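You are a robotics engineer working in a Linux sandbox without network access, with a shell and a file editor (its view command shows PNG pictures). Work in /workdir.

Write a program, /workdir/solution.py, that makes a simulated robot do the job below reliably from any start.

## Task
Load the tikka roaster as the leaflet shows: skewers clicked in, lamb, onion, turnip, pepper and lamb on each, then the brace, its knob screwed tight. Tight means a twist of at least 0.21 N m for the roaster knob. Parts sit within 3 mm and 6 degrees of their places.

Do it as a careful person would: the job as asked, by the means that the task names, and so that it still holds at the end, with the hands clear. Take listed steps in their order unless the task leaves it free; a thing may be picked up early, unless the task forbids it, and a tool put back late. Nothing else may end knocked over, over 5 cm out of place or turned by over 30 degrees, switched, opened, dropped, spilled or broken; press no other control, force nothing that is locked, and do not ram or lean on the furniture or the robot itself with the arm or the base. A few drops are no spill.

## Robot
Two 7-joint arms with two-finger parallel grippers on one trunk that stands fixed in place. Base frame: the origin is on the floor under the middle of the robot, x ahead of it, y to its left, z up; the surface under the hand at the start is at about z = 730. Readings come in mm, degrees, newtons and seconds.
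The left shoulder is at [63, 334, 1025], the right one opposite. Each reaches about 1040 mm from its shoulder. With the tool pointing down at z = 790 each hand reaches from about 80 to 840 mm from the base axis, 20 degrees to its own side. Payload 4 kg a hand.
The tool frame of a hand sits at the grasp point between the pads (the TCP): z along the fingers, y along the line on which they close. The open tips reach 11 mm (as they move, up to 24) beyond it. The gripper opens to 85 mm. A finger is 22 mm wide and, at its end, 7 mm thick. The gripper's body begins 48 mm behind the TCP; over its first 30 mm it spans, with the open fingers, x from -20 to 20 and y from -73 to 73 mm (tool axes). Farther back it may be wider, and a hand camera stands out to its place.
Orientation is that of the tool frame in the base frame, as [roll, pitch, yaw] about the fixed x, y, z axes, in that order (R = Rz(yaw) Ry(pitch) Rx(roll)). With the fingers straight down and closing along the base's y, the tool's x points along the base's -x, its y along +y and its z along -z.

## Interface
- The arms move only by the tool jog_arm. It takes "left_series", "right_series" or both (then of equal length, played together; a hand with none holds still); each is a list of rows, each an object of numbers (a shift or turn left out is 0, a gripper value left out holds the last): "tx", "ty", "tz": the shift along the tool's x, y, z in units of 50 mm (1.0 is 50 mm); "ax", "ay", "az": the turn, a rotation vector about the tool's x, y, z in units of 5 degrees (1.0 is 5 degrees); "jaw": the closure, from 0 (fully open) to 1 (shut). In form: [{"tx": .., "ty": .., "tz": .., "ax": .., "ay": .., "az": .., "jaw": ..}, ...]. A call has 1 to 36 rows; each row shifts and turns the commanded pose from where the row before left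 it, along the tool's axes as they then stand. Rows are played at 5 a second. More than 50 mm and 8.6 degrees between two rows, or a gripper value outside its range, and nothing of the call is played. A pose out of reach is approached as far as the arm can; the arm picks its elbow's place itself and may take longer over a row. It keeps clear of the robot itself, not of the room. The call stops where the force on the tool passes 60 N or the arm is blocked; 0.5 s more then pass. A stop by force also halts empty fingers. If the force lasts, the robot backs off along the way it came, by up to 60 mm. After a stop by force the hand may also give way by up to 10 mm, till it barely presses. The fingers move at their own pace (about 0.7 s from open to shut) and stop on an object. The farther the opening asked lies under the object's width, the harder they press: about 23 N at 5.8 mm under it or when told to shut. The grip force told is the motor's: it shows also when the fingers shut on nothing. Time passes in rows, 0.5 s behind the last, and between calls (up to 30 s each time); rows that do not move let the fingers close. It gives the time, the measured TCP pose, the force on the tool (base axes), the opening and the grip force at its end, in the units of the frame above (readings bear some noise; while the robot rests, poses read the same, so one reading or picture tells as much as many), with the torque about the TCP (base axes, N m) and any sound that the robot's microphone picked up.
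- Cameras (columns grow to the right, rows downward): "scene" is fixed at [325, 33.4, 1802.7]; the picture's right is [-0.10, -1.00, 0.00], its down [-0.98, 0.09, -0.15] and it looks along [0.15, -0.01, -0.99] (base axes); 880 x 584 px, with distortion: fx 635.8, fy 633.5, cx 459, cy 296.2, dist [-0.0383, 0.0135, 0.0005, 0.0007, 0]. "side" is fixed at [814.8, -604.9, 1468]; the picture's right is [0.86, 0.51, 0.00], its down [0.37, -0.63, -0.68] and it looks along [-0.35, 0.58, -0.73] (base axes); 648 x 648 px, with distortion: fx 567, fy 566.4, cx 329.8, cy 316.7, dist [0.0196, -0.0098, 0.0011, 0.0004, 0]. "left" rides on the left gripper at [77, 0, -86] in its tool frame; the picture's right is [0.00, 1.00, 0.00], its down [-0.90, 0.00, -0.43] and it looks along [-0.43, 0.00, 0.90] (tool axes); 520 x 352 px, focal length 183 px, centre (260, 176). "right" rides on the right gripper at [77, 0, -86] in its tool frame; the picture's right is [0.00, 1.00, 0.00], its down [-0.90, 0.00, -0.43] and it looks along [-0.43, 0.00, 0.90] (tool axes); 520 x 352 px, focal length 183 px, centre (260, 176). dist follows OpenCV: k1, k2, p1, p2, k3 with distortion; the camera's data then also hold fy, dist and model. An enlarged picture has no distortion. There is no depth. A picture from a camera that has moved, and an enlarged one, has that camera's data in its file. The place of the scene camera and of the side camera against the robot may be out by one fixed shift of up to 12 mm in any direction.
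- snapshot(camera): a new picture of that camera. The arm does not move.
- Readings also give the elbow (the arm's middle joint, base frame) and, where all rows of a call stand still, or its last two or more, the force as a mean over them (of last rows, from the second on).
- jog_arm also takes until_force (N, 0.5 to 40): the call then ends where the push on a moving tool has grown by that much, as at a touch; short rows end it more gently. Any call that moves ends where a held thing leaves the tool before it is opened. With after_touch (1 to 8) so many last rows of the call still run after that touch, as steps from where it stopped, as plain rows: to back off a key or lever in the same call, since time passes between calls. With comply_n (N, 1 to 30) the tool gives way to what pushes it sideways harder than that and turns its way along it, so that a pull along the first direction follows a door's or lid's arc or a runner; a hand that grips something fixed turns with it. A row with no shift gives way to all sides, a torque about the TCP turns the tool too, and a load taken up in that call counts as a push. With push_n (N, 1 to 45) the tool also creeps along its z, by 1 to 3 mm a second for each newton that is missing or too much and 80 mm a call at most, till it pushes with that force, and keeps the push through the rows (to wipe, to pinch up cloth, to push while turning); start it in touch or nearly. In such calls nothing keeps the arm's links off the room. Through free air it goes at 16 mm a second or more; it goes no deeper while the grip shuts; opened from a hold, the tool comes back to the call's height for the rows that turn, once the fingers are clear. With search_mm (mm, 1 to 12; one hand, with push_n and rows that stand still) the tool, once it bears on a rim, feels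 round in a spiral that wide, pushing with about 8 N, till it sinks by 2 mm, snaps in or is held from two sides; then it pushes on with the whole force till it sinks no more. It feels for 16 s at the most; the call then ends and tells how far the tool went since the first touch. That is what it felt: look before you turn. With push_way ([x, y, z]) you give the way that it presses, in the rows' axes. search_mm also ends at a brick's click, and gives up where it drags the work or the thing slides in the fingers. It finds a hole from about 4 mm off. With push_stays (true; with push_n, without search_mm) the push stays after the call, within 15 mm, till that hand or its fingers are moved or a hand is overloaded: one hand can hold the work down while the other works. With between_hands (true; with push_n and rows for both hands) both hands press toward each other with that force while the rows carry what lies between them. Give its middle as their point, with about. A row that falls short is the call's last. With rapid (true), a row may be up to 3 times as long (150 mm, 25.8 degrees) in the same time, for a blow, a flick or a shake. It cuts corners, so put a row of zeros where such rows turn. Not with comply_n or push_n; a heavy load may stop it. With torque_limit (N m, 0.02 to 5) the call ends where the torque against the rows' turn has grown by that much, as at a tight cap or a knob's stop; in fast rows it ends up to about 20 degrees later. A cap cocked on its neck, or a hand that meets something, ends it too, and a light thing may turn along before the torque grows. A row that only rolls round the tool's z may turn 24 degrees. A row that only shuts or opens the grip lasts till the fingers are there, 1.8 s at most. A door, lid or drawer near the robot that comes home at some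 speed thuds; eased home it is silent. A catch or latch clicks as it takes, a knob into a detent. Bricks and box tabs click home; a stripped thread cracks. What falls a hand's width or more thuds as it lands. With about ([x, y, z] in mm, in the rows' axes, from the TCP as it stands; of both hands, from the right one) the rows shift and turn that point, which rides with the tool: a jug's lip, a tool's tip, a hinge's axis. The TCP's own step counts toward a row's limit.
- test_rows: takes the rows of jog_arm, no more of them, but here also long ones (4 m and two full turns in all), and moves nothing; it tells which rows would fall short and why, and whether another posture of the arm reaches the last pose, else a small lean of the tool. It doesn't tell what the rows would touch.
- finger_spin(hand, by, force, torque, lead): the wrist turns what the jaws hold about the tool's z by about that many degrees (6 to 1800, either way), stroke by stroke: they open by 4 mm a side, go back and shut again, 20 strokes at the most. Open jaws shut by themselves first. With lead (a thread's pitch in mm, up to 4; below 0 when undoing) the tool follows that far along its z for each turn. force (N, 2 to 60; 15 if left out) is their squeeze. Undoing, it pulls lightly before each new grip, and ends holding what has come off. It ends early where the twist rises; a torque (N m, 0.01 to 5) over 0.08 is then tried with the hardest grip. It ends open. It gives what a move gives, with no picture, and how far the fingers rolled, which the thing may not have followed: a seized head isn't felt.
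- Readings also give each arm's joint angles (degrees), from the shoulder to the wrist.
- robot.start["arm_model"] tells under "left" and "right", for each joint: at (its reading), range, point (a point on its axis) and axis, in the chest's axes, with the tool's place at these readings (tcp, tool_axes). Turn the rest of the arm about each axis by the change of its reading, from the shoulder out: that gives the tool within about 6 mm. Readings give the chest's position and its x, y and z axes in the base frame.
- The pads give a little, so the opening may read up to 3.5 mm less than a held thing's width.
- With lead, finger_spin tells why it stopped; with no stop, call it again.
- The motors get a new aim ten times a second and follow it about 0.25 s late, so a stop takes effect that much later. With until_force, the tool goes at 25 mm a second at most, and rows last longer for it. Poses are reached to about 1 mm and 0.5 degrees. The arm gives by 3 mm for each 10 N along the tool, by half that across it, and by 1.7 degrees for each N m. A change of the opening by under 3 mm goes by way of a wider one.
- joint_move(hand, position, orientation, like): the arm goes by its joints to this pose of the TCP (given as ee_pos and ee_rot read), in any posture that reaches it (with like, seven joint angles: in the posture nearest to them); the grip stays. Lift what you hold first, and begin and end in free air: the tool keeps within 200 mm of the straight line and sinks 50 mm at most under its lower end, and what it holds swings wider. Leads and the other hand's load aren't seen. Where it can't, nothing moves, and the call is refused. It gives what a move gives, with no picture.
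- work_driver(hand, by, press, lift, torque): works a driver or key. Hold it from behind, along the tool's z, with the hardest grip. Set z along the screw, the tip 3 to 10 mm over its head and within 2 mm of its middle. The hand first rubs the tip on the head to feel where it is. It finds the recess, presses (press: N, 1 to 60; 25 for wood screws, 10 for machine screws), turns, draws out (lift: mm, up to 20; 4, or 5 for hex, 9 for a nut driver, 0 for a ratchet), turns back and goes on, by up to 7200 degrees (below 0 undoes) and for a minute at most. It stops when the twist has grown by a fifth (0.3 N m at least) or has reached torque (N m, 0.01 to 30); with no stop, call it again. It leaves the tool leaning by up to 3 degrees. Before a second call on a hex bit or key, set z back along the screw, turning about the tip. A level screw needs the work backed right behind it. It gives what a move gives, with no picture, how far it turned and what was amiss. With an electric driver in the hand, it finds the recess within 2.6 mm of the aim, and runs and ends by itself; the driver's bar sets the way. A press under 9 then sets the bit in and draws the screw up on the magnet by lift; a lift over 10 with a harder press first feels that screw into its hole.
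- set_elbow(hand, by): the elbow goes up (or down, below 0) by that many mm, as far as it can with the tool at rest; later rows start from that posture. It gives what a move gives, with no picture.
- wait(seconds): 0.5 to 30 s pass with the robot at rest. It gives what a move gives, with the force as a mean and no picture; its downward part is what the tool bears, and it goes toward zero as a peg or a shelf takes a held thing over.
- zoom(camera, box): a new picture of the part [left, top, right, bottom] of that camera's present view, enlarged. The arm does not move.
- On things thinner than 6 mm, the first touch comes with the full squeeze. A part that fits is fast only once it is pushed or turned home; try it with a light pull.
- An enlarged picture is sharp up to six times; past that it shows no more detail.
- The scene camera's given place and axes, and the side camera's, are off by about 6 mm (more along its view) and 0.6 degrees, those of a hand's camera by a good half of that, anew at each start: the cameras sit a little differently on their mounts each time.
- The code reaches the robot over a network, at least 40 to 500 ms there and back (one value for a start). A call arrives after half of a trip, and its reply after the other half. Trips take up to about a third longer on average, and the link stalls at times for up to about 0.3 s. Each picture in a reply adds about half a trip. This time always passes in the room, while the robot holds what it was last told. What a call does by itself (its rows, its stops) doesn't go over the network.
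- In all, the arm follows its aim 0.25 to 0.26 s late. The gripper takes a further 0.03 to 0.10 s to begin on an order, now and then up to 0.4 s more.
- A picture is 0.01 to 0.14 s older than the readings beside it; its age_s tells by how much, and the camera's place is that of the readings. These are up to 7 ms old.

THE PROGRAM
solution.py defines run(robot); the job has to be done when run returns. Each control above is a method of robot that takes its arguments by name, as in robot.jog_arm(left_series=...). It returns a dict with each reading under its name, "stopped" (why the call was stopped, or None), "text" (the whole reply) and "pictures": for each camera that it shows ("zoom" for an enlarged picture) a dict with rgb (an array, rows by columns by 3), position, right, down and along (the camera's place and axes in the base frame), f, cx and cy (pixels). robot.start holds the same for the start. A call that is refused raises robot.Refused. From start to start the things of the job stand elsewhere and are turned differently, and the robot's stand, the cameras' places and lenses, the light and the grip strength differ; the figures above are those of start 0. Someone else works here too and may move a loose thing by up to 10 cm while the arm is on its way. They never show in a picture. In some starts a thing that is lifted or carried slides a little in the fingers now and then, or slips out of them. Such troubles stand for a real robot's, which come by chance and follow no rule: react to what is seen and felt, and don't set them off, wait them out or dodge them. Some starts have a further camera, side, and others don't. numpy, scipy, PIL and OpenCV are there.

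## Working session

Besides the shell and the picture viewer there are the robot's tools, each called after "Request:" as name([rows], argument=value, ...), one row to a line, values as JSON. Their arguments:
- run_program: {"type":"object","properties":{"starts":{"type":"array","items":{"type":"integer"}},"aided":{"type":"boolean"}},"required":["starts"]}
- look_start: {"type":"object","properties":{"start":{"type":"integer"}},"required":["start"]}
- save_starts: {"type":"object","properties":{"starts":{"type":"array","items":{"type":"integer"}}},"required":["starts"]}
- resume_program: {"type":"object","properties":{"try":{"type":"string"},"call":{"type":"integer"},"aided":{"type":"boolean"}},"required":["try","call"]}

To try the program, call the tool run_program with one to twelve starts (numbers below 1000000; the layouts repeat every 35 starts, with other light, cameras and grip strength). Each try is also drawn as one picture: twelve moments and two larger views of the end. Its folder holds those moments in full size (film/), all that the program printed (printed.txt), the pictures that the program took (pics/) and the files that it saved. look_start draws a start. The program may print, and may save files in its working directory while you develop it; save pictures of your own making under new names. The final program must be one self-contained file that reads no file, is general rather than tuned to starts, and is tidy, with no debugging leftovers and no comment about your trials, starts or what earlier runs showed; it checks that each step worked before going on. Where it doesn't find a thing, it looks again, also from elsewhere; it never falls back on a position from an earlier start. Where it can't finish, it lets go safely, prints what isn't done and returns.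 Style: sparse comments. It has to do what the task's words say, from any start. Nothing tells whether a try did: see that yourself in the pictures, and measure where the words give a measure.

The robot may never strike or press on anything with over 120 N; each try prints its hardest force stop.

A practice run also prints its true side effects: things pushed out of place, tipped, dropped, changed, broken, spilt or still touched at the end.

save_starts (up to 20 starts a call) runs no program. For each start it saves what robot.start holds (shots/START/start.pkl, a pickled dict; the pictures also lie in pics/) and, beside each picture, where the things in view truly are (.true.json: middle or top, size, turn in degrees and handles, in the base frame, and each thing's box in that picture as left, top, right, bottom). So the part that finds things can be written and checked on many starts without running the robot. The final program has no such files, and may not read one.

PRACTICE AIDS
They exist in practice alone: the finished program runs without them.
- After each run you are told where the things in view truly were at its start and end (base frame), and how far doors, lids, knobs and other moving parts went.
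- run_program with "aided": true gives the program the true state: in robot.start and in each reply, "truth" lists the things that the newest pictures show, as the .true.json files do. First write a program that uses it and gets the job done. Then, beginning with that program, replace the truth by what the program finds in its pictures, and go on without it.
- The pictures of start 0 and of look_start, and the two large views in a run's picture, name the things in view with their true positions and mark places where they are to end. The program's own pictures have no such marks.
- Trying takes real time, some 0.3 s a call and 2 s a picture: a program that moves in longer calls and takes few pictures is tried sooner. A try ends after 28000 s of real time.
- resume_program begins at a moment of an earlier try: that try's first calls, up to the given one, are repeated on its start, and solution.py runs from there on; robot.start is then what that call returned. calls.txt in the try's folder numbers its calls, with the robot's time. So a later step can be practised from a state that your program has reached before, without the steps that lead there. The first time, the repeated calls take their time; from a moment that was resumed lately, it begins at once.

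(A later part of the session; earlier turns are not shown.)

```bash
cd /workdir; cat src/g_plan.py src/x_dev.py
```

```text
SAFE, HOVER = TABLE + 185, TABLE + 220
FAR = 25.0


def gaps(poses, boxes, obstacles):
    """The least distance, up to FAR, between boxes set at each of the poses and the balls."""
    flat = poses.reshape(-1, 4, 4).astype(np.float32)
    least = np.full(len(flat), FAR)
    low, high = boxes[:, 0].min(0) - FAR - 12, boxes[:, 1].max(0) + FAR + 12
    for first in range(0, len(flat), 200):
        some = flat[first:first + 200]
        local = (obstacles[:, :3].astype(np.float32) - some[:, None, :3, 3]) @ some[:, :3, :3]
        i, j = np.nonzero(((local > low) & (local < high)).all(-1))
        beyond = np.abs(local[i, j, None] - boxes.mean(1)) - np.ptp(boxes, axis=1) / 2
        distance = norm(np.maximum(beyond, 0), axis=-1) + np.minimum(beyond.max(-1), 0)
        np.minimum.at(least, first + i, distance.min(1) - obstacles[j, 3])
    return least.reshape(poses.shape[:-2])


def crowding(gap):
    return (over(6, gap) / 3) ** 2 + over(FAR, gap) / 80


def extremities(opening, part=None, held=None):
    """Corners of the hand and of its load, in the tool frame."""
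    hand = box_corners(hand_boxes(opening)).reshape(-1, 3)
    if part is None:
        return hand
    load = apply(held, part.hulls.reshape(-1, 3))
    return np.concatenate([np.broadcast_to(hand, load.shape[:-2] + hand.shape), load], -2)


def raised(tools, corners, way=UP, level=HOVER):
    """The tool poses, moved along a way until all corners are above a level."""
    short = level - apply(tools, corners)[..., 2].min(-1)
    return shifted(tools, (over(short, 0) / way[..., 2])[..., None] * way)


def between(a, b, count):
    """Poses from a to b, which are turned alike."""
    return a + np.linspace(0, 1, count).reshape((-1,) + (1,) * a.ndim) * (b - a)


def viewpoint(target, R, ahead, height, aside=0.0):
    """Tool poses at a height from which the camera sees a target so many degrees ahead of straight down."""
    camera = R @ MOUNT[:3, 3]
    forward = unit(np.cross(UP, R[..., 1]))
    drop = (height + camera[..., 2] - target[..., 2])[..., None]
    eye = target + drop * (UP - np.tan(np.radians(ahead))[..., None] * forward) + aside * R[..., 1]
    return frame(eye - camera, R)


class Planner:
    """Rates ways to move; a cost under 1 is easy, over 10 is hardly possible."""

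    def __init__(self, scene, arms):
        self.scene, self.arms = scene, arms

    def other_arm_gap(self, arm, wrist, tools):
        other = self.arms[self.arms[0] is arm]
        hand = np.linspace(tools[..., :3, 3], wrist, 3)
        return norm(hand[..., None, :] - other.parked, axis=-1).min((0, -1))

    def posture_cost(self, arm, postures):
        elbow, wrist, tools = arm.kinematics.forward(postures)
        elbow_gap = self.scene.wall_gap(elbow)
        terms = [over(140, elbow_gap) / 40 + over(100, elbow_gap) / 8, over(90, self.scene.wall_gap(wrist)) / 15,
                 over(170, elbow[..., 1] * arm.side) / 80, over(220, wrist[..., 0]) / 50,
                 over(225, self.other_arm_gap(arm, wrist, tools)) / 12, postures[..., 5] < 0]
        return arm.kinematics.strain(postures) + sum(term ** 2 for term in terms)

    def ease(self, arm, path):
        """Postures at the first of a path's poses (its first axis), and their costs along all of it."""
        postures = arm.kinematics.postures(path)
        cost = self.posture_cost(arm, postures).max(0) + (over(np.ptp(postures, axis=0).max(-1), 70) / 30) ** 2
        return postures[0], cost + np.abs(postures[0] - arm.joints).max(-1) / 400

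    def clearance(self, tools, opening, obstacles):
        boxes = hand_boxes(opening)
        corners = apply(tools, box_corners(boxes).reshape(-1, 3))
        flat = np.minimum(self.scene.wall_gap(corners).min(-1) + 2, corners[..., 80:, 2].min(-1) - BOARD)
        return np.minimum(gaps(tools, boxes, obstacles), flat)

    def route_cost(self, arm, start, end):
        """The cost of going straight by the joints between postures."""
        on_way = np.linspace(*np.broadcast_arrays(start, end), 13)
        elbow, wrist, tools = arm.kinematics.forward(on_way)
        corners = apply(tools, extremities(arm.opening, arm.load, arm.load and arm.load.held))
        at = tools[..., :3, 3]
        terms = [over(SAFE, corners[..., 2].min(-1)) / 8, over(np.minimum(at[0], at[-1])[..., 2] - at[..., 2], 35) / 8,
                 over(norm(at - between(at[0], at[-1], 13), axis=-1), 130) / 30]
        for room in (self.scene.wall_gap(corners).min(-1), self.scene.wall_gap(elbow) - 80,
                     self.scene.wall_gap(wrist) - 55, self.other_arm_gap(arm, wrist, tools) - 190, at[..., 0] - 175,
                     gaps(tools, hand_boxes(arm.opening), self.scene.furniture()[::3])):
            terms.append(over(np.minimum(np.minimum(room[0], room[-1]), FAR), room) / 6)
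        return sum(term ** 2 for term in terms).max(0) + np.abs(end - start).max(-1) / 400

    def stations(self, arm):
        """Easy postures in the open to pass through, with their costs."""
        at = grid(np.array([490, 150 * arm.side, HOVER + 150]), (70, 70), 140)
        poses = frame(at[:, :, None, None], down(np.arange(0, 360, 45)[:, None], np.array([0, 25])))
        postures = arm.kinematics.postures(poses)[..., ::2, :].reshape(-1, 7)
        cost = self.posture_cost(arm, postures)
        fair = np.flatnonzero(cost < 2)
        fair = fair[::len(fair) // 120 + 1]
        return postures[fair], cost[fair] + 0.3

    def route(self, arm, path, roundabout=False):
        """Postures that lead to the start of a path, by way of one or two in the open if need be."""
        ends, end_cost = self.ease(arm, path)
        fair = np.argsort(end_cost)[:5]
        ends, end_cost = ends[fair], end_cost[fair]
        direct = end_cost + self.route_cost(arm, arm.joints, ends) + 100 * roundabout
        routes = [(direct.min(), [ends[direct.argmin()]])]
        if direct.min() > end_cost[0] + 1:
            stops, cost = self.stations(arm)
            there = cost + self.route_cost(arm, arm.joints, stops)
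            onward = cost[:, None] + end_cost + self.route_cost(arm, stops[:, None], ends)
            end, onward = ends[onward.argmin(1)], onward.min(1)
            i = (there + onward - cost).argmin()
            routes.append((there[i] + onward[i] - cost[i], [stops[i], end[i]]))
            first, last = np.argsort(there)[:10], np.argsort(onward)[:10]
            total = there[first, None] + self.route_cost(arm, stops[first, None], stops[last]) + onward[last]
            i, j = np.unravel_index(total.argmin(), total.shape)
            routes.append((total[i, j], [stops[first[i]], stops[last[j]], end[last[j]]]))
        return min(routes, key=lambda route: route[0])[1]

    def grips(self, part, handle, skew, extra):
        """Ways to take a part: the opening, the paths (hover, near, grip), the part in the hand, and the costs."""
        poses = part.pose @ frame(R=part.turns)
        R = poses[:, None, :3, :3] @ skew @ down(0, np.array(list(part.tilts), float))
        turn, tilt, floor = np.nonzero(((R[..., 2, 2] < -0.45) & (np.abs(R[..., 2, 1]) < 0.62))[..., None]
                                       & np.ones(len(part.floors), bool))
        if not len(turn):
            return
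        poses, R, floors = poses[turn], R[turn, tilt], np.array(part.floors)[floor] + part.clearance
        handle = apply(poses, handle[None])[:, 0]
        across = np.clip(-12 * R[:, 2, 0], -part.off_centre, part.off_centre)
        span = part.span(frame(R=skew.T))
        obstacles = self.scene.obstacles(part)
        for margin, cost in part.margins.items():
            opening = span + margin
            lowest = -11 * np.abs(R[:, 2, 0]) - across * R[:, 2, 0] - (opening / 2 + 6) * np.abs(R[:, 2, 1])
            depth = np.maximum(fingertip(span) + (floors - handle[:, 2] - lowest) / -R[:, 2, 2], 8)
            grip = frame(handle - across[:, None] * R[..., 0] - depth[:, None] * R[..., 2], R)
            held = inverse(grip) @ poses
            near = shifted(grip, 48 * unit(UP - R[:, 2, 1:2] * R[..., 1]))
            cost = cost + np.array(list(part.tilts.values()))[tilt] + extra
            cost += (over(depth, 21) / 2.5) ** 2 + (R[:, 2, 1] / 0.35) ** 2
            cost += crowding(self.clearance(between(near, grip, 4), opening, obstacles).min(0))
            cost += np.minimum((over(1, gaps(grip, hand_boxes(opening), part.bumps)) / 2.5) ** 2, 4)
            for missed in self.scene.missed(part):
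                cost += 3 * (R[..., 1] @ missed[:3, 1]) ** 4 * np.maximum(R[..., 2] @ missed[:3, 2], 0) ** 4
            fair = np.flatnonzero(cost < 20)
            for way in (np.broadcast_to(UP, (len(fair), 3)), -R[fair, :, 2]) if len(fair) else ():
                hover = raised(near[fair], extremities(opening, part, held[fair]), way)
                rising = between(hover, near[fair], 9)
                gap = np.minimum(self.clearance(rising, opening + 10, obstacles),
                                 gaps(rising @ held[fair], part.box[None], obstacles)).min(0)
                yield opening, np.array([hover, near[fair], grip[fair]]), held[fair], cost[fair] + crowding(gap) / 2

    def options(self, part, hold, keen):
        for opening, paths, held, cost in self.grips(part, *hold):
            for arm in self.arms:
                turn = norm(paths[0, :, :3, :3] - arm.tool[:3, :3], axis=(1, 2))
                total = cost + self.ease(arm, paths)[1].min(-1) + keen * (2 if arm.resting else np.minimum(2 * turn, 1))
                for i in np.flatnonzero(total < 25):
                    yield Plan(total[i], arm=arm, opening=opening, path=paths[:, i], held=held[i], handle=hold[0])

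    def picking(self, part, goal, keen=0.2):
        """The best arm and grip for a part; relay tells that it has to be put down on the way.
        keen is what it costs to turn a hand, or to call on one that rests."""
        best, known = Plan(np.inf), {}
        for hold in part.holds:
            if best.cost < hold[2] + 1:
                continue
            for plan in sorted(self.options(part, hold, keen), key=lambda plan: plan.cost):
                if plan.cost >= best.cost:
                    break
                way = plan.arm, *plan.held[:3, 2].round(2), *plan.handle
                if way not in known:
                    known[way] = self.placing(plan.arm, part, plan.held, goal).cost
                plan.relay = known[way] > 5
                plan.cost += min(known[way], 5)
                best = min(best, plan, key=lambda plan: plan.cost)
        return best

    def placing(self, arm, part, held, goal):
        """The best seat for a part held like this, the way there (look, over, above, low), and the height to let go."""
        seated = goal.base.pose @ goal.seats @ inverse(held)
        R, span = seated[:, :3, :3], part.span(held)
        corners = extremities(span, part, held)
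        tilt = np.degrees(np.arctan2(R[:, 2, 0], -R[:, 2, 2]))
        ahead = np.clip(np.clip(tilt - 12, -5, 32), tilt - 55, tilt + 10)
        look = raised(viewpoint(goal.base.at + RIM * UP, R, ahead, HOVER), corners)
        above = shifted(seated, (goal.rise + part.leeway) * UP)
        way = np.array([look, raised(above, corners, level=SAFE + 5), above, shifted(seated, goal.slack / 2 * UP)])
        cost = goal.costs + self.ease(arm, way)[1].min(-1) + (R[:, 2, 1] / 0.35) ** 2
        cost -= norm(seated[:, :2, 3] - arm.kinematics.shoulder[:2], axis=-1) / 1000 - 0.7
        fair = np.argsort(cost)[:24]
        obstacles = self.scene.obstacles(part)
        cost = cost[fair] + crowding(self.clearance(between(way[0, fair], way[1, fair], 3), span, obstacles).min(0) - 8)
        heights = np.linspace(goal.rise + 12, 0, int(goal.rise / 8) + 3)
        lowered = shifted(seated[fair, None], heights[:, None] * UP)
        gap = np.minimum.accumulate(self.clearance(lowered, span + 9, obstacles), 1)
        total = cost[:, None] + crowding(gap) + (heights / 90) ** 2 + 100 * (heights > goal.slack)
        i, j = np.unravel_index(total.argmin(), total.shape)
        path = np.array([*way[:3, fair[i]], lowered[i, j]])
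        return Plan(total[i, j], seat=goal.seats[fair[i]], height=heights[j], path=path)

    def best_view(self, arm, poses, cost=0.0):
        cost = cost + self.ease(arm, poses[None])[1].min(-1)
        return poses[(cost + crowding(self.clearance(poses, arm.opening, self.scene.furniture()) - 15)).argmin()]


class Plan:
    def __init__(self, cost, **details):
        self.cost = cost
        self.__dict__.update(details)

import pickle, time, traceback, copy, sys, warnings
np.set_printoptions(suppress=True,precision=1,linewidth=200)
warnings.simplefilter('ignore')
LIMIT=1700; EV=[]; SH=[]; LOGF=open('log.txt','w'); ST={'t':0,'n':0,'truth':None,'pics':0}
def L(*a): print('%6.1f %4d'%(ST['t'],ST['n']),*a,file=LOGF,flush=True)
_print=print
def print(*a,**k):
    if 'file' not in k: L('>>>',*a)
    _print(*a,**k)
def wrap(cls,name):
    def deco(f):
        orig=getattr(cls,name); setattr(cls,name,lambda *a,**k:f(orig,*a,**k))
    return deco
def ptxt(T): return '%s h%.0f t%.0f'%(T[:3,3],bearing(T[:3,0]),np.degrees(np.arctan2(T[2,0],-T[2,2])))
def tru(part):
    T=[t for t in ST['truth'] or [] if part.kind in t['name']]
    if not T: return ''
    t=min(T,key=lambda t:norm(t['centre']-part.at)); return 'err %s tilt %s'%(part.at-t['centre'],t['tilt'])
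CALLS=[]; CMD={}
def stk(s): return [None if x is None else [p.kind for p in x] for x in s.stacks]
@wrap(Arm,'call')
def _(f,s,c,**k):
    if ST['t']>LIMIT: raise TimeoutError
    try: r=f(s,c,**k)
    except s.robot.Refused as e: L('REFUSED',c,e,{a:np.round(b) for a,b in k.items() if a in('position','like')},s.joints); raise
    ST['t']=r.get('t',ST['t']); ST['n']+=1; ST['truth']=r.get('truth') if r.get('pictures') else ST['truth']
    if c=='joint_move': CMD[s.name]=frame(k['position'],Rotation.from_euler('xyz',k['orientation'],degrees=True).as_matrix())
    if c=='jog_arm':
        for row in k[s.name+'_series']:
            v=np.array([row.get(a,0) for a in AXES]); CMD[s.name]=CMD.get(s.name,s.tool)@frame(v[:3]*50,rotation(v[3:]*5))
    if r.get('stopped') or c=='finger_spin': CMD[s.name]=s.tool
    CALLS.append((ST['n'],s.name,c,dict(k,cmd=CMD.get(s.name),tool=s.tool,text=r['text'] if r.get('stopped') or c=='finger_spin' else None),{a:b for a,b in r.items() if a.startswith(s.name) or a in('t','stopped')}))
    h=[l for l in r['text'].splitlines() if l.startswith('heard') or 'reach' in l or 'fingers rolled' in l]
    if h or r.get('stopped'): L('  ',c,*h,'|',str(r.get('stopped')).replace('the force on the tool changed by as much as was asked','touch').split('; the commanded')[0],s.tool[:3,3],'F',s.reading('force'))
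    return r
@wrap(Arm,'look')
def _(f,s,*a,**k):
    o=f(s,*a,**k); o.i=len(SH); SH.append(dict(n=ST['n'],hand=s.name,tool=o.tool,opening=s.opening,mount=s.camera.mount,cal=s.camera.calibrated,cam=s.camera,f=o.f,c=o.centre,truth=ST['truth'],hid=[])); return o
@wrap(Shot,'hide')
def _(f,s,b):
    if hasattr(s,'i'): SH[s.i]['hid']+=list(b)
    return f(s,b)
@wrap(Arm,'swing')
def _(f,s,T,q):
    t=ST['t']; q0=s.joints; f(s,T,q); L('  swing',s.name[0],ptxt(T),'dq %.0f off %.0f dt %.1f'%(abs(q-q0).max(),abs(q-s.joints).max(),ST['t']-t))
@wrap(Arm,'grasp')
def _(f,s,p):
    try: f(s,p)
    finally: L('  grasp',p.kind,'w %.1f F %.1f'%(s.opening,s.squeeze),'force',s.reading('force'))
_fo=fit_outline; Q=[]
def fit_outline(*a):
    x,q=_fo(*a); Q.append(round(float(q),2)); return x,q
def ev(name,obj,before,shots,res,**k): EV.append(dict(name=name,kind=type(obj).__name__,before=before,after=obj.pose,shots=[s.i for s in shots],res=res,**k))
for K in (Skewer,Brace,Knob,Piece,Fallen):
    @wrap(K,'locate')
    def _(f,s,sc,shots):
        if not shots: return f(s,sc,shots)
        b=s.pose; Q.clear(); r=f(s,sc,shots); Q.append(round(float(s.doubt),2)); ev('locate',s,b,shots,r,roaster=sc.roaster.pose,stacks=stk(sc.roaster),leaflet=sc.leaflet); L('  locate',s.kind,r,s.at,'d',s.at-b[:3,3],'lean %.0f'%lean(s.pose),Q,tru(s),'pic',shots[-1].i); return r
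@wrap(Part,'follow')
def _(f,s,shot):
        b=shot.tool@s.gripped; Q.clear(); r=f(s,shot); ev('follow',s,b,[shot],r,handle=s.handle); L('  follow',s.kind,'SLID'*int(s.held is not s.gripped),'d',(s.at-b[:3,3])@shot.tool[:3,:3],'turn',turn_between(b,s.pose),Q,tru(s),'pic',shot.i); return r
@wrap(Piece,'measure')
def _(f,s,shots):
    r=f(s,shots); Q.append('m%.2f l%.0f'%(r,lean(s.pose))); return r
@wrap(Roaster,'fit')
def _(f,s,shots,*a,**k):
    b=s.pose; r=f(s,shots,*a,**k); ev('roaster',s,b,shots,r,stacks=stk(s),braced=s.braced)
    L('  roaster q %.2f'%r,s.at[:2],'d',(s.at-b[:3,3])[:2],'%.1f'%turn_between(b,s.pose)[2],'pic',shots[-1].i); return r
@wrap(Roaster,'calibrate')
def _(f,s,cam,shots):
    Q.clear(); r=f(s,cam,shots); e=inverse(MOUNT)@cam.mount; ev('cal',s,s.pose,shots,r); L('calibrate',r,Q,s.at,'%.1f'%bearing(s.pose[:3,0]),e[:3,3],turn_between(MOUNT,cam.mount)); return r
@wrap(Job,'confirm')
def _(f,s):
    part=s.entering[1]; Q.clear(); r=f(s); L('  confirm',part.kind,r,Q[-2:],'pic',len(SH)-1); EV.append(dict(name='confirm',kind=type(part).__name__,after=part.pose,shots=[len(SH)-1],res=r)); return r
@wrap(Planner,'picking')
def _(f,s,part,goal,*a):
    t=time.time(); p=f(s,part,goal,*a); L('  picking',part.kind,'cost %.2f'%p.cost,*((p.arm.name[0],ptxt(p.path[2]),'open %.0f'%p.opening,'held',p.held[:3,3],'skew %.0f'%((bearing(p.held[1,:3])+45)%90-45),'RELAY'*int(p.relay)) if p.cost<1e9 else ()),'%.1fs'%(time.time()-t))
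    if p.cost>4: EV.append(dict(name='hard',scene=copy.deepcopy(s.scene),part=s.scene.parts.index(part),readings={a:b for a,b in s.arms[0].readings.items() if a not in('pictures','truth')}))
    return p
@wrap(Planner,'route')
def _(f,s,arm,path,*a):
    t=time.time(); r=f(s,arm,path,*a); q=arm.joints; c=[]
    for p in r: c.append(round(float(s.route_cost(arm,q,p[None])[0]),1)); q=p
    if len(r)>1 or max(c)>1.5: L('  route',c,'end %.1f'%s.posture_cost(arm,q),arm.joints.round(),q.round(),'%.1fs'%(time.time()-t))
    return r
@wrap(Job,'enter')
def _(f,s,arm,part,goal,seated,h):
    e0=(arm.tool-seated)[:2,3]; r=f(s,arm,part,goal,seated,h); L('  enter',part.kind,r,arm.name[0],ptxt(seated),'want %.0f got %.1f'%(h,arm.tool[2,3]-seated[2,3]),'side',e0,(arm.tool-seated)[:2,3],'F',arm.reading('force'),'sq %.0f'%arm.squeeze); return r
@wrap(Job,'choose')
def _(f,s,kind):
    p=f(s,kind); L('CHOOSE',type(p).__name__,p.at,'doubt %.2f lean %.0f'%(s.scene.doubt(p),lean(p.pose)),'left',len(s.roaster.lacking())); return p
@wrap(Job,'take')
def _(f,s,arm,part,plan):
    ST['grip']=plan.path[2]; return f(s,arm,part,plan)
@wrap(Arm,'grasp')
def _(f,s,p): L('  at grip off',(s.tool-ST['grip'])[:3,3]); return f(s,p)
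@wrap(Arm,'glide')
def _(f,s,P):
    q=s.joints; f(s,P); L('  glide',len(P),'dq %.0f off %.0f miss %.1f'%(abs(P[-1]-q).max(),abs(P[-1]-s.joints).max(),s.distance_to(s.kinematics.forward(P[-1])[2])),ptxt(s.tool))
@wrap(Job,'take_stock')
def _(f,s,*a):
    f(s,*a); L('stock',*['%s%s%.1f'%(p.kind[:3],p.at[:2].round().astype(int),p.doubt) for p in s.scene.parts])
@wrap(Job,'put_down')
def _(f,s,arm): L('PUTDOWN',arm.load.kind); return f(s,arm)
@wrap(Job,'let_go')
def _(f,s,arm): L('LETGO',arm.load.kind); return f(s,arm)
@wrap(Job,'tighten')
def _(f,s,k):
    try: return f(s,k)
    finally: L('  tighten',s.roaster.tight,'%.1f'%s.screwed)
@wrap(Scene,'find_roaster')
def _(f,s,shots):
    r=f(s,shots); L('FINDROASTER',r,s.roaster.at[:2],'%.0f'%bearing(s.roaster.pose[:3,0]),'pic',shots[0].i); return r
@wrap(Roaster,'find_turn')
def _(f,s,shots,slack,*m):
    b=s.pose; r=f(s,shots,slack,*m)
    if m and r: L('TURNED %.0f'%turn_between(b,s.pose)[2],'pic',shots[0].i)
    return r
@wrap(Job,'photograph')
def _(f,s): L('SURVEY'); return f(s)
@wrap(Job,'look_again')
def _(f,s,kind,point):
    L('LOOK',kind.kind,point); t=time.time(); n=len(SH); f(s,kind,point); F=[p for p in s.scene.parts if isinstance(p,kind)]
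    EV.append(dict(name='again',kind=kind.__name__,point=point,shots=list(range(n,len(SH))),found=[(type(p).__name__,p.pose,p.doubt) for p in F],roaster=s.roaster.pose,stacks=stk(s.roaster),leaflet=s.scene.leaflet,wall=s.scene.wall))
    L('  found',*['%s%s%.1f'%(type(p).__name__,p.middle.round().astype(int),s.scene.doubt(p)) for p in F],'pic',n,'%.0fs'%(time.time()-t))
DROPS={}; RNG=np.random.default_rng()
@wrap(Job,'bring')
def _(f,s,arm,plan,goal,*a):
    k=arm.load.kind
    if DROPS.get(k,0)>0:
        DROPS[k]-=1; u=RNG.random()
        if u<0.2: pass
        elif u<0.45: s.travel(arm,plan.path); arm.move((shifted(arm.tool,np.r_[RNG.uniform(-120,30),RNG.uniform(-150,150),0]),40))
        else:
            s.travel(arm,plan.path); v=RNG.uniform(0,1.6); p=plan.path
            arm.move(*([(p[0]+v*(p[1]-p[0]),35)] if v<1 else [(p[1],35),(p[1]+(v-1)*(p[2]-p[1]),25)]))
            if v>1: arm.way_out=[p[2],p[1]]
        L('FORCED DROP',k,arm.load.at); arm.set_opening(arm.opening+12); arm.play([{}]*4)
    return f(s,arm,plan,goal,*a)
_init=Job.__init__
def _i(s,robot): _init(s,robot); s.troubles=s.troubles[:2]
Job.__init__=_i
_run=run
def run(robot):
    t=time.time()
    try: _run(robot)
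    except Exception: L('CRASH',traceback.format_exc()); _print(traceback.format_exc()[-600:])
    L('END real %.0f'%(time.time()-t))
    for x in SH: x['white']=x.pop('cam').white
    for e in EV:
        if 'scene' in e:
            sc=e['scene']; d=dict(vars(sc)); d['parts']=[(type(p).__name__,dict(vars(p))) for p in sc.parts]; d['misses']=[]; d['roaster']=dict(vars(sc.roaster),stacks=stk(sc.roaster)); e['scene']=d
    pickle.dump((SH,EV,CALLS),open('dev.pkl','wb'))
    _print('\n'*3000)
```

```bash
cd /workdir; cat src/a_core.py src/b_shot.py src/c_things.py
```

```text
from itertools import combinations, product

import cv2
import numpy as np
from scipy.optimize import least_squares
from scipy.spatial import cKDTree
from scipy.spatial.transform import Rotation

UP = np.array([0.0, 0.0, 1.0])
TABLE, BOARD = 730.0, 739.0
norm, inverse = np.linalg.norm, np.linalg.inv


class Setback(Exception):
    """A step went wrong and may be tried again."""


def unit(v):
    return v / (norm(v, axis=-1, keepdims=True) + 1e-12)


def spin(axis, degrees):
    """Rotation matrices about a coordinate axis (0, 1 or 2)."""
    a = np.radians(degrees)
    i, j = (axis + 1) % 3, (axis + 2) % 3
    R = np.zeros(np.shape(a) + (3, 3))
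    R[..., axis, axis] = 1
    R[..., i, i] = R[..., j, j] = np.cos(a)
    R[..., j, i] = np.sin(a)
    R[..., i, j] = -np.sin(a)
    return R


def rotation(vector):
    return Rotation.from_rotvec(vector, degrees=True).as_matrix()


def frame(p=(0, 0, 0), R=np.eye(3)):
    T = np.zeros(np.broadcast_shapes(np.shape(p)[:-1], np.shape(R)[:-2]) + (4, 4))
    T[..., :3, :3], T[..., :3, 3], T[..., 3, 3] = R, p, 1
    return T


def shifted(T, shift):
    return frame(T[..., :3, 3] + shift, T[..., :3, :3])


def apply(T, P):
    return P @ np.swapaxes(T[..., :3, :3], -1, -2) + T[..., None, :3, 3]


def rigid(model, points):
    """The poses that carry the model's points closest to each set of points."""
    middle = points.mean(-2)
    u, _, v = np.linalg.svd(np.swapaxes(points - middle[..., None, :], -1, -2) @ (model - model.mean(0)))
    u[..., 2] *= np.linalg.det(u @ v)[..., None]
    return frame(middle, u @ v) @ frame(-model.mean(0))


def down(heading, tilt):
    """Tool pointing down, camera toward heading, then tilted so that it points that way."""
    return spin(2, heading) @ spin(0, 180) @ spin(1, tilt)


def aimed(at, along):
    """Poses whose z points along a direction."""
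    return frame(at, spin(2, bearing(along)) @ spin(1, np.degrees(np.arccos(unit(along)[..., 2]))))


def bearing(v):
    return np.degrees(np.arctan2(v[..., 1], v[..., 0]))


def lean(T):
    return np.degrees(np.arccos(np.clip(T[..., 2, 2], -1, 1)))


def zyz(R):
    return bearing(R[..., 2]), lean(R), 180 - bearing(R[..., 2, :])


def over(value, limit):
    return np.maximum(value - limit, 0)


def climb(rate, spread):
    """The best-rated parameters round zero, by sampling ever closer to the best so far."""
    random, middle, spread = np.random.default_rng(0), np.zeros(len(spread)), np.diag(np.square(spread))
    for _ in range(8):
        tries = random.multivariate_normal(middle, spread, 200)
        best = tries[np.argsort(-rate(tries))[:20]]
        middle, spread = best.mean(0), (best - middle).T @ (best - middle) / len(best)
    return middle


class Kinematics:
    UPPER, FORE, HAND = 420.8, 314.4, 309.5
    SWIVELS = np.arange(-60, 61, 10.0)

    def __init__(self, side, chest):
        self.side = side
        self.shoulder = np.array(chest) + [60, 330 * side, 0]
        self.signs = np.array([-side, 1, side, 1, side, 1, side])

    def forward(self, q):
        a = np.moveaxis(q * self.signs, -1, 0)
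        upper = spin(2, a[0]) @ spin(1, a[1]) @ spin(2, a[2])
        fore = upper @ spin(1, a[3])
        R = fore @ spin(2, a[4]) @ spin(1, a[5]) @ spin(2, a[6] + 180)
        elbow = self.shoulder + self.UPPER * upper[..., 2]
        wrist = elbow + self.FORE * fore[..., 2]
        return elbow, wrist, frame(wrist + self.HAND * R[..., 2], R)

    def postures(self, T):
        """Joint angles for each elbow swivel and both wrist folds: (..., postures, 7)."""
        w = T[..., None, :3, 3] - self.HAND * T[..., None, :3, 2] - self.shoulder
        d, a, b = norm(w, axis=-1), self.UPPER, self.FORE
        bend = np.degrees(np.arccos(np.clip((d * d - a * a - b * b) / (2 * a * b), -1, 1)))
        lift = np.degrees(np.arccos(np.clip((d * d + a * a - b * b) / (2 * a * d), -1, 1)))
        aim = spin(2, bearing(w)) @ spin(1, np.degrees(np.arccos(w[..., 2] / d)))
        upper = aim @ spin(2, self.SWIVELS) @ spin(1, -lift)
        wrist = np.swapaxes(upper @ spin(1, bend), -1, -2) @ T[..., None, :3, :3] @ spin(2, 180)
        q = np.stack(np.broadcast_arrays(*zyz(upper), bend, *zyz(wrist)), -1)
        folded = q * [1, 1, 1, 1, 1, -1, 1] + [0, 0, 0, 0, 180, 0, 180]
        return (np.concatenate([q, folded], -2) * self.signs + 180) % 360 - 180

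    def strain(self, q):
        """About 0 for an easy posture, over 1 near a joint limit or a singularity."""
        a = np.abs(np.moveaxis(q, -1, 0))
        terms = [over(a[4], 135) / 28, over(a[6], 140) / 24, over(55, a[3]) / 30, over(a[3], 128) / 8,
                 over(20, a[3]) / 4, over(32, a[5]) / 18, over(a[5], 95) / 15 + over(a[5], 110) / 2,
                 over(22, a[1]) / 14, a[2] / 200]
        return sum(t * t for t in terms)


MOUNT = frame([76.8, 0, -86.5], spin(2, 90) @ spin(0, -25.5))
FOCAL, PICTURE = 183.2, np.array([520, 352])


def fingertip(opening):
    """How far the fingertips reach beyond the TCP."""
    return np.interp(opening, [0, 18, 35, 56, 70, 85], [23.5, 23.5, 23, 19.5, 16, 11])


def hand_boxes(opening):
    """The hand as boxes in the tool frame: (box, low or high corner, xyz)."""
    y, tip = opening / 2, fingertip(opening)
    finger = [[(-11, y, tip - 14), (11, y + 8, tip)], [(-11, y, tip - 38), (11, y + 14, tip - 14)],
              [(-14, y - 6, tip - 52), (14, y + 30, tip - 38)], [(-20, y - 14, tip - 68), (20, y + 38, tip - 52)],
              [(-20, 0, -95), (20, 73, min(-48, tip - 68))]]
    body = [[(-38, -45, -400), (38, 45, -85)], [(-56, -20, -120), (-20, 20, -78)], [(62, -16, -122), (100, 16, -78)],
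            [(20, -10, -135), (70, 10, -104)], [(0, -50, -166), (78, 50, -136)]]
    return np.sort(np.concatenate([finger, np.array(finger) * [1, -1, 1], body]), axis=1)


def box_corners(boxes):
    return np.where(CORNERS > 0, boxes[:, 1:], boxes[:, :1])


def grid(centre, reach, step):
    """Level points round a centre: (x, y, xyz)."""
    x, y = (np.arange(-r, r + step / 2, step) for r in np.broadcast_to(reach, 2))
    return centre + np.stack(np.broadcast_arrays(x[:, None], y, 0), -1)


def sample(image, uv):
    at = np.nan_to_num(uv, nan=-9).reshape(-1, 2).astype(np.float32) - 0.5
    n = len(at)
    at = np.resize(at, (n // 1024 + 1, 1024, 2))
    values = cv2.remap(image, at, None, cv2.INTER_LINEAR, borderValue=(np.nan,) * 4)
    return values.reshape((-1,) + image.shape[2:])[:n].reshape(uv.shape[:-1] + image.shape[2:])


def hues(log):
    """Red, yellow, green and light of log colours."""
    red, yellow = log[..., 0] - log[..., 1], log[..., 1] - log[..., 2]
    return red, yellow, yellow - 1.2 * red, log.mean(-1)


class Shot:
    """A hand camera's picture as white-balanced log colours; what the hand hides is NaN."""

    def __init__(self, picture, camera, tool, opening):
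        self.camera, self.tool, self.rgb = camera, tool, picture["rgb"]
        self.f, self.centre = picture["f"], np.array([picture["cx"], picture["cy"]])
        self.log = cv2.GaussianBlur(np.log(self.rgb.astype(np.float32) + 10), (0, 0), 0.8)
        margin = 0.8 if camera.calibrated else 6
        fingers = box_corners(hand_boxes(opening)[:10] + [[-margin], [margin]])
        self.hide(apply(tool, np.maximum(fingers, [-99, -99, -75])))
        if camera.white is not None:
            self.balance()

    def balance(self):
        """Takes out the camera's white and then the light's local tint, as the bare counter shows it."""
        self.log -= self.camera.white
        cells = np.maximum(PICTURE * (self.eye[2] - TABLE) / self.f / 6, 4).astype(int)
        small, tint = cv2.resize(self.log, cells, interpolation=cv2.INTER_AREA), 0
        for limit in (0.12, 0.06):
            red, _, green, light = hues(small - tint)
            plain = (np.abs(green) < limit) & (np.abs(red) < limit + 0.04) & (light > -1.1)
            channels = np.where(plain, np.moveaxis(small, -1, 0) - light, np.nan)
            tint = np.stack([mean_over(channel, disc(13), 0.12) for channel in channels], -1)
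        self.log -= cv2.resize(tint, PICTURE)

    def hide(self, bodies):
        """Blanks out convex bodies, each given by its corners."""
        hidden = np.zeros(self.log.shape[:2], np.uint8)
        for body in bodies:
            corners = self.project(body)
            corners = corners[np.isfinite(corners[:, 0])]
            if len(corners):
                cv2.fillConvexPoly(hidden, cv2.convexHull(corners.astype(np.int32)), 1)
        self.log[hidden > 0] = np.nan

    @property
    def pose(self):
        return self.tool @ self.camera.mount

    @property
    def eye(self):
        return self.pose[:3, 3]

    def project(self, P):
        pose = self.pose
        q = (P - pose[:3, 3]) @ pose[:3, :3]
        return q[..., :2] / np.where(q[..., 2:] > 1, q[..., 2:], np.nan) * self.f + self.centre

    def rays(self, uv):
        xy = (uv - self.centre) / self.f
        return unit(np.concatenate([xy, np.ones_like(xy[..., :1])], -1)) @ self.pose[:3, :3].T

    def on_level(self, uv, z):
        ray = self.rays(uv)
        return self.eye + ray * (z - self.eye[2]) / ray[..., 2:]

    def scale(self, P):
        """Pixels to the millimetre at P."""
        return self.f / ((P - self.eye) @ self.pose[:3, 2])

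    def colours(self, P):
        return sample(self.log, self.project(P))

    def across(self, P, tangents):
        """Where outline points appear, and the picture's direction across the outline there."""
        uv = self.project(P)
        along = unit(self.project(P + 0.1 * tangents) - uv)
        return uv, np.stack([-along[..., 1], along[..., 0]], -1)

    def step(self, uv, normal, polarity, width=0.8):
        """Edge strength: the rise in brightness (polarity 1 or -1) or any change of colour (0)."""
        change = sample(self.log, uv + width * normal) - sample(self.log, uv - width * normal)
        return np.where(polarity == 0, norm(change, axis=-1) / 1.7, polarity * change.mean(-1))


class Camera:
    def __init__(self):
        self.mount, self.calibrated, self.white = MOUNT, False, None

    def balance(self, shots, bare_points):
        """Takes the usual colour at these points for white."""
        self.white = np.nanmedian([shot.colours(bare_points) for shot in shots[::3]], (0, 1, 2)).astype(np.float32)
        for shot in shots:
            shot.balance()


def outline(points, tangents, polarity=0):
    """Rows of point, tangent and edge polarity."""
    points, tangents = np.broadcast_arrays(points, tangents)
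    return np.concatenate([points, tangents, np.full(points.shape[:-1] + (1,), polarity)], -1).reshape(-1, 7)


def circle(centre, radius, count, polarity=0, R=np.eye(3)):
    turns = R @ spin(2, np.arange(count) * 360 / count)
    return outline(centre + radius * turns[..., 0], turns[..., 1], polarity)


def line(a, b, count, polarity=0):
    a, b = np.array(a, float), np.array(b, float)
    return outline(a + np.linspace(0, 1, count)[:, None] * (b - a), unit(b - a), polarity)


def polygon(corners, spacing):
    sides = zip(corners, np.roll(corners, -1, 0))
    return np.vstack([line(a, b, int(norm(b - a) / spacing) + 2)[1:-1] for a, b in sides])


def placed(T, model):
    return np.c_[apply(T, model[:, :3]), model[:, 3:6] @ T[:3, :3].T, model[:, 6]]


def flanks(a, b, radii, count, eye):
    """The two edges that a rod or a cone from a to b shows to the eye."""
    side = unit(np.cross(b - a, a - eye))
    return np.vstack([line(a + k * radii[0] * side, b + k * radii[-1] * side, count) for k in (1, -1)])


def silhouette(model, thickness, eye):
    """A plate's outline as the eye sees it: the lower edge where its side faces the eye."""
    facing = np.cross(eye - model[:, :3], model[:, 3:6])[:, 2] > 0
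    return model - np.outer(facing, [0, 0, thickness, 0, 0, 0, 0])


def turned(cylinders, eye):
    """The silhouette of cylinders (radius, bottom, top) round z; its other points are NaN."""
    model = []
    for radius, bottom, top in cylinders:
        model += [circle(z * UP, radius, int(2.4 * radius)) for z in (bottom, top)]
        model.append(flanks((bottom + 1.5) * UP, (top - 1.5) * UP, [radius], int(np.sqrt(1.5 * (top - bottom))), eye))
    model, (radius, bottom, top) = np.vstack(model), np.transpose(cylinders)
    sight = model[:, None, :3] + np.linspace(-24, 24, 24)[:, None] * unit(eye - model[:, None, :3])
    inside = (norm(sight[..., :2], axis=-1)[..., None] < radius - 0.1) & (sight[..., 2:] > bottom) & (sight[..., 2:] < top)
    model[inside.any((1, 2))] = np.nan
    return model


def edge_score(shots, model, poses, slack=1.0):
    """How well an outline, set at each of the poses, lies on edges of the pictures."""
    total = count = 0
    model = model[np.isfinite(model[:, 0])]
    for shot in shots:
        P, tangents = apply(poses, model[:, :3]), model[:, 3:6] @ np.swapaxes(poses[..., :3, :3], -1, -2)
        uv, normal = shot.across(P, tangents)
        strength = shot.step(uv, normal, model[:, 6], np.maximum(slack * shot.scale(P), 0.8)[..., None])
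        total = total + np.nansum(np.tanh(strength / 0.15), -1)
        count = count + np.isfinite(strength).sum(-1)
    return total / np.maximum(count, 0.5 * len(model))


def find_edges(shot, model, reach):
    """For each outline point the strongest edge within reach (mm) across it; NaN where there is none."""
    uv, normal = shot.across(model[:, :3], model[:, 3:6])
    scale = shot.scale(model[:, :3])[:, None]
    offsets = np.linspace(-1, 1, 25) * np.maximum(reach * scale, 1.5)
    strength = shot.step(uv[:, None] + offsets[..., None] * normal[:, None], normal[:, None], model[:, 6:])
    seen = np.isfinite(strength).all(1)
    strength, i = np.nan_to_num(strength), np.arange(len(uv))
    peak = strength.argmax(1)
    j = np.clip(peak, 1, 23)
    before, top, after = strength[i, j - 1], strength[i, j], strength[i, j + 1]
    offset = offsets[i, j] + (offsets[:, 1] - offsets[:, 0]) * (before - after) / (2 * (before - 2 * top + after) - 1e-6)
    offset[~seen | (peak != j) | (top < 0.03)] = np.nan
    return uv + offset[:, None] * normal, normal / scale, seen


def fit_outline(shots, model, x, spread, reaches):
    """Moves the parameters x of model(x, shot) onto the pictures' edges; spread is how far each may be off.
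    Returns them with the share of the visible outline that lies on an edge."""
    start = x = np.array(x, float)
    spread = np.array(spread, float)
    for reach in reaches:
        edges = [find_edges(shot, model(x, shot), reach) for shot in shots]

        def misses(x):
            found = []
            for shot, (uv, normal, _) in zip(shots, edges):
                points = model(x, shot)[:, :3]
                found.append(((shot.project(points) - uv) * normal).sum(1))
            return np.concatenate(found)

        miss = misses(x)
        slopes = np.stack([(misses(x + step) - miss) / 1e-3 for step in np.diag(spread) * 1e-3], 1)
        usable = np.isfinite(slopes).all(1)
        miss, slopes, change = miss[usable], slopes[usable], np.zeros(len(x))
        for width in reach * np.array([1, 0.7, 0.5, 0.35, 0.25, 0.25]):
            weights = 1 / (1 + ((miss + slopes @ change) / width) ** 2) ** 2 / (0.3 + width) ** 2
            change = -np.linalg.solve(slopes.T * weights @ slopes + np.eye(len(x)),
                                      slopes.T * weights @ miss + (x - start) / spread)
        x = x + change * spread
    seen = sum(e[2].sum() for e in edges)
    return x, np.sum(np.abs(misses(x)) < reaches[-1] / 2) / max(seen, 0.25 * len(usable))


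def ridge(shot, points, along, half):
    """How much the picture looks like a grey bar of this half width at each point, 0 to 1."""
    side = unit(np.cross(along, points - shot.eye))[..., None, :]
    offsets = np.multiply.outer(half, [-1, -0.65, 0, 0.65, 1]) + [-2, 0, 0, 0, 2]
    seen = shot.colours(points[..., None, :] + offsets[..., None] * side)
    left, inner, right = seen[..., :1, :], seen[..., 1:-1, :], seen[..., -1:, :]
    contrast = np.minimum(norm(inner - left, axis=-1), norm(inner - right, axis=-1)).mean(-1)
    contrast = over(contrast, 0.4 * norm(left - right, axis=-1)[..., 0] + 0.02)
    return np.tanh(contrast / 0.15) * (1 - np.tanh(over(np.ptp(inner.mean(-2), axis=-1), 0.2) / 0.1))


def bars(shot):
    """The ends of thin grey bars in a picture, as if they lay on the counter."""
    blue = np.clip(200 + 90 * np.nan_to_num(shot.log[..., 2]), 0, 255).astype(np.uint8)
    ends = shot.on_level(cv2.createLineSegmentDetector().detect(blue)[0].reshape(-1, 2, 2) + 0.5, TABLE + 15)
    ends = ends[norm(ends[:, 1] - ends[:, 0], axis=-1) > 14]
    along = unit(ends[:, 1] - ends[:, 0])[:, None, None]
    ends = ends[:, None] + np.arange(-3, 3.1, 0.75)[:, None, None] * np.cross(along, UP)
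    score = np.nan_to_num(ridge(shot, np.linspace(ends[:, :, 0], ends[:, :, 1], 8, axis=2), along, 2.8)).mean(-1)
    best = np.argsort(-score.max(1))[:min(25, np.sum(score.max(1) > 0.35))]
    return ends[best, score[best].argmax(1)]


def bars_in_space(shots):
    """The bars of each picture, and the bars in space that those of two pictures might be."""
    seen = [(shot.eye, bars(shot)) for shot in shots]
    found = [ends for _, ends in seen]
    for (eye, ends), (other_eye, others) in combinations(seen, 2):
        normals, rays = unit(np.cross(others[:, 0] - other_eye, others[:, 1] - other_eye)), (ends - eye)[:, None]
        met = eye + rays * ((normals @ (other_eye - eye))[:, None, None] / (rays @ normals[..., None]))
        low = (np.abs(met[..., 2] - TABLE - 85) < 95).all(-1)
        found.append(met[low & (norm(met.mean(2) - others.mean(1), axis=-1) < 200)])
    return np.concatenate(found)


def flat_edges(shot, points):
    """The edges seen at a grid of level points, as doubled directions of length 0 to 1."""
    view = np.stack([cv2.GaussianBlur(c, (3, 3), 0.6) for c in np.moveaxis(shot.colours(points), -1, 0)], -1)
    gx, gy = np.gradient(view, axis=(0, 1))
    edges = ((gx + 1j * gy) ** 2).sum(-1)
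    return edges / (np.abs(edges) + 1e-3)


def spread_over(values, kernel):
    return cv2.filter2D(np.nan_to_num(values).astype(np.float32), -1, kernel.astype(np.float32),
                        borderType=cv2.BORDER_CONSTANT)


def mean_over(values, kernel, least=0.4):
    return spread_over(values, kernel) / np.maximum(spread_over(np.isfinite(values), kernel), least)


def disc(outer, inner=0.0):
    r = norm(grid(np.zeros(3), int(outer) + 1, 1), axis=-1)
    kernel = (r <= outer) & (r >= inner)
    return kernel / kernel.sum()


def peaks(score, points, floor, apart):
    """The best places of a score over a grid of points, best first."""
    found, score = [], score.copy()
    while score.max() > floor and len(found) < 20:
        at = np.unravel_index(score.argmax(), score.shape)
        found.append((points[at], score[at]))
        score[norm((points - points[at])[..., :2], axis=-1) < apart] = floor
    return found


def match_flat(shots, model, points, turns, bonus=0):
    """Searches a grid of level points for a flat outline; returns poses with their scores (0 to 1), best first."""
    step = points[1, 0, 0] - points[0, 0, 0]
    edges = np.array([flat_edges(shot, points) for shot in shots])
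    edges = np.nansum(edges, 0) / np.maximum(np.isfinite(edges).sum(0), 1)
    best, heading = np.full(edges.shape, -2.0), np.zeros(edges.shape)
    for turn in turns:
        m = placed(frame(R=spin(2, turn)), model)
        cells = np.round(m[:, :2] / step).astype(int)
        half = np.abs(cells).max(0)
        kernel = np.zeros(2 * half + 1, complex)
        np.add.at(kernel, tuple((cells + half).T), -(m[:, 3] + 1j * m[:, 4]) ** 2 / len(m))
        score = spread_over(edges.real, kernel.real) + spread_over(edges.imag, kernel.imag) + bonus
        heading[score > best] = turn
        best = np.maximum(best, score)
    return [(frame(at[:3], spin(2, at[3])), score) for at, score in peaks(best, np.dstack([points, heading]), -2, 60)]


COUNTER, COUNTER_REACH = np.array([590.0, 110.0, TABLE]), (380, 520)
THIRDS = spin(2, np.array([0, 120, 240]))
ALL_ROUND = spin(2, np.arange(0, 360, 15))
SOCKETS = THIRDS @ np.array([56.0, 0, 0])
DISH, RIM, BOSS, COLLAR, SHOULDER, STUD, ROD = 4.5, 22.0, 19.2, 32.6, 152.0, 170.0, 133.5
LEAFLET = np.array([[0, 210, 0], [0, -210, 0], [0, -210, 297], [0, 210, 297]]) @ spin(1, 30).T
STAND = np.array([[25, 78, 0], [-25, 78, 0], [-25, -78, 0], [25, -78, 0]], float)


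def coloured(name, log):
    red, yellow, green, light = hues(log)
    return {"lamb": lambda: (red > 0.33) & (yellow > -0.15) & (np.abs(yellow - 0.8 * red + 0.38) > 0.085),
            "onion": lambda: (green < -0.1) & (yellow < np.minimum(0.16 - 0.45 * red, 0.04)) & (light > -1.1),
            "turnip": lambda: (green > 0.075) & (np.abs(red) < 0.115) & (light > -0.95),
            "pepper": lambda: red < -0.25,
            "wood": lambda: (np.abs(red - 0.2) < 0.1) & (green > 0.05) & (yellow > 0.22),
            "board": lambda: coloured("wood", log) | (red > 0.4) & (np.abs(yellow - 0.8 * red + 0.38) < 0.085),
            "black": lambda: (light < -0.65) & (np.abs(red) < 0.2) & (np.abs(yellow) < 0.2),
            "bare": lambda: (np.abs(green) < 0.075) & (np.abs(red) < 0.12) & (light > -1.05)}[name]()


def views_of(shots, points, steepest=10.0):
    """The colours of the points in each picture, but for those seen at too flat an angle."""
    views = np.array([shot.colours(points) for shot in shots])
    for view, shot in zip(views, shots):
        ray = shot.eye - points
        view[norm(ray[..., :2], axis=-1) > steepest * ray[..., 2]] = np.nan
    return views


def showing(shots, point, steepest=1.3):
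    return [shot for shot in shots if np.isfinite(views_of([shot], point[None], steepest)).all()]


def colour_share(name, shots, points, steepest=10.0):
    """For each point, the share of the pictures that show this colour there; NaN where none shows it."""
    views = views_of(shots, points, steepest)
    seen = np.isfinite(views[..., 0]).sum(0)
    return coloured(name, views).sum(0) / np.where(seen, seen, np.nan)


def balls(points, radius):
    points = np.reshape(points, (-1, 3))
    return np.c_[points, np.full(len(points), radius)]


def column(foot, top, radius, spacing=5):
    return balls(np.linspace(foot, top, int(norm(top - foot) / spacing) + 2), radius)


PUCK = np.vstack([balls(circle(z * UP, radius, 24)[:, :3], 6) for z in (-10, -17) for radius in (9, 18, 27)])


def placed_balls(T, body):
    return np.c_[apply(T, body[:, :3]), body[:, 3]]


def nudged(pose, x, pivot=np.zeros(3)):
    return pose @ frame(pivot + x[..., :3], rotation(x[..., 3:])) @ frame(-pivot)


def find_wall(shots):
    points = grid(COUNTER + [0, 470, 0], (350, 200), 2)
    return match_flat(shots, line([-300, 0, 0], [300, 0, 0], 150), points, np.arange(-4, 4.1, 0.25))[0]


def find_leaflet(shots):
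    points = grid(COUNTER + [220, -60, 6], (130, 400), 2)
    foot = match_flat(shots, line(*LEAFLET[:2], 100), points, np.arange(-6, 6.1, 0.5))[0][0]
    poses = foot @ frame(grid(np.zeros(3), (15, 200), 3).reshape(-1, 3))
    scores = edge_score(shots, polygon(LEAFLET, 12), poses, 2.5)
    return poses[scores.argmax()], scores.max()


def find_stand(shots, centre, reach):
    points = grid(centre + 18 * UP, reach, 2)
    wood = spread_over(colour_share("wood", shots, points), disc(16))
    return match_flat(shots, polygon(STAND, 3), points, np.arange(0, 180, 3), np.minimum(wood, 0.25) - 0.25)[0]


def seen_from(pose, shot):
    """Where the eye is in the frame of a pose."""
    return (shot.eye - pose[:3, 3]) @ pose[:3, :3]
```

```bash
cd /workdir/dev; cat off.py | head -80; echo ------; cat rod4.py; echo -----; cat ed.py
```

```text
import sys,os,glob,pickle,json,time,warnings
sys.path.insert(0,'/workdir/dev')
from util import montage,gam,data
import numpy as np
np.set_printoptions(suppress=True,precision=2,linewidth=170)
for f in sorted(glob.glob('/workdir/src/[a-w]_*.py')): exec(compile(open(f).read(),f,'exec'))
warnings.simplefilter('ignore')
RUNS=sorted(glob.glob('/workdir/runs/01[34]_*'))
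def shots(d,cal=True):
    S,L=data(d); cams={h:Camera() for h in ('left','right')}; out=[]
    if cal and os.path.exists(d+'/mount.pkl'):
        for h,m in pickle.load(open(d+'/mount.pkl','rb')).items(): cams[h].mount=m; cams[h].calibrated=True
    for h in cams:
        G=grid(np.array([380,100,730.]),(110,330),8); cams[h].white=np.nanmedian(np.vstack([Shot(c,cams[h],c['T'],c['w']).colours(G).reshape(-1,3) for c in S if c['hand']==h and c['tag']=='survey']),0).astype(np.float32)
    for c in S:
        if c['hand']=='scene': continue
        s=Shot(c,cams[c['hand']],c['T'],c['w']); s.tag=c['tag']; s.hand=c['hand']; s.thing=c.get('thing'); s.truth=c['truth']; out.append(s)
    return out,cams,[c['truth'] for c in S if c['hand']=='scene']
def draw(s,P=None,k=1,col=(255,0,0),im=None,mask=False):
    if im is None:
        im=gam(s.rgb).copy()
        if mask: im[np.isnan(s.log[...,0])]+=np.uint8([0,40,0])
        im=cv2.resize(im,None,fx=k,fy=k,interpolation=cv2.INTER_AREA if k<1 else cv2.INTER_CUBIC)
    if P is not None:
        for u in s.project(np.asarray(P)[...,:3].reshape(-1,3)):
            if np.isfinite(u).all() and abs(u).max()<5000: cv2.circle(im,tuple(np.int32((u*k-.5)*16)),12,col,-1,cv2.LINE_AA,4)
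    return im
class Run:
    def __init__(s,d):
        s.d=d=d if '/' in d else '/workdir/runs/'+d.replace('_','_start'); s.SH,s.EV,s.CALLS=pickle.load(open(d+'/dev.pkl','rb'))
        s.files=sorted([f for f in glob.glob(d+'/pics/*.png') if '/000_' not in f],key=lambda f:int(os.path.basename(f).split('_')[0])); s.name=d.split('start')[1]
    def shot(s,i,hide=True):
        x=s.SH[i]; c=Camera(); c.mount=x['mount']; c.calibrated=x['cal']; c.white=x['white']
        o=Shot(dict(rgb=cv2.imread(s.files[i])[...,::-1].copy(),f=x['f'],cx=x['c'][0],cy=x['c'][1]),c,x['tool'],x['opening']); o.truth=x['truth']; o.opening=x['opening']; o.n=x['n']; o.hand=x['hand']
        if hide and x['hid']: o.hide(x['hid'])
        return o
def runs(p): return [Run(d) for d in sorted(glob.glob('/workdir/runs/%s_*'%p),key=lambda d:int(d.split('start')[1]))]
KINDS={k.__name__:k for k in (Skewer,Brace,Knob,*FOODS,FallenSkewer,FallenBrace)}
def near(truth,kind,at): return min([t for t in truth if kind.lower() in t['name']],key=lambda t:norm(t['centre']-at))
def rebuild(e):
    d=e['scene']; sc=Scene(None); sc.__dict__.update(d); r=Roaster(); r.__dict__.update(d['roaster'])
    r.stacks=[None if x is None else [globals()[k.capitalize()](np.eye(4)) for k in x] for x in r.stacks]; sc.roaster=r; sc.parts=[]; sc.misses=[]
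    for k,v in d['parts']:
        p=KINDS[k](v['pose']); p.__dict__.update({a:b for a,b in v.items() if a in('doubt','floors','bumps')}); sc.parts.append(p)
    rd=dict(e['readings']); arms=[Arm(None,rd,n) for n in('right','left')]
    return sc,arms,Planner(sc,arms),sc.parts[e['part']]
def ptxt(T): return '%s h%.0f t%.0f'%(T[:3,3].round(),bearing(T[:3,0]),np.degrees(np.arctan2(T[2,0],-T[2,2])))

def scene_of(e):
    sc=Scene(e.get('wall',frame([0,490,730]))); sc.leaflet=e['leaflet']; sc.roaster.pose=e['roaster']
    sc.roaster.stacks=[None if x is None else [globals()[k.capitalize()](np.eye(4)) for k in x] for x in e['stacks']]; return sc
------
from off import *
def t(p): return '%s %s l%.0f d%.2f'%(type(p).__name__[0],p.at.round(),lean(p.pose),p.doubt)
for nm in sys.argv[1:]:
    r=Run(nm); n=0
    for e in r.EV:
        if e['name']=='again' and e['kind']=='Skewer' and n<3:
            n+=1; S=[r.shot(i,hide=False) for i in e['shots']]; sc=scene_of(e)
            for s in S: sc.mask(s)
            t0=time.time(); F=FallenSkewer.search(sc,S,e['point'],230); print(nm,e['shots'][0],'%.0fs'%(time.time()-t0),*[t(p)+' |' for p in F])
-----
def sub(f,a,b):
    f='/workdir/src/'+[x for x in __import__('os').listdir('/workdir/src') if x.startswith(f+'_')][0]
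    s=open(f).read(); assert s.count(a)==1,(f,s.count(a),a); open(f,'w').write(s.replace(a,b))
def cut(f,a,b,new):
    """replace from the start of a up to (not including) b"""
    f='/workdir/src/'+[x for x in __import__('os').listdir('/workdir/src') if x.startswith(f+'_')][0]
    s=open(f).read(); assert s.count(a)==1,(f,s.count(a),a); i=s.index(a); j=len(s) if b is None else s.index(b,i+1); open(f,'w').write(s[:i]+new+s[j:])
```

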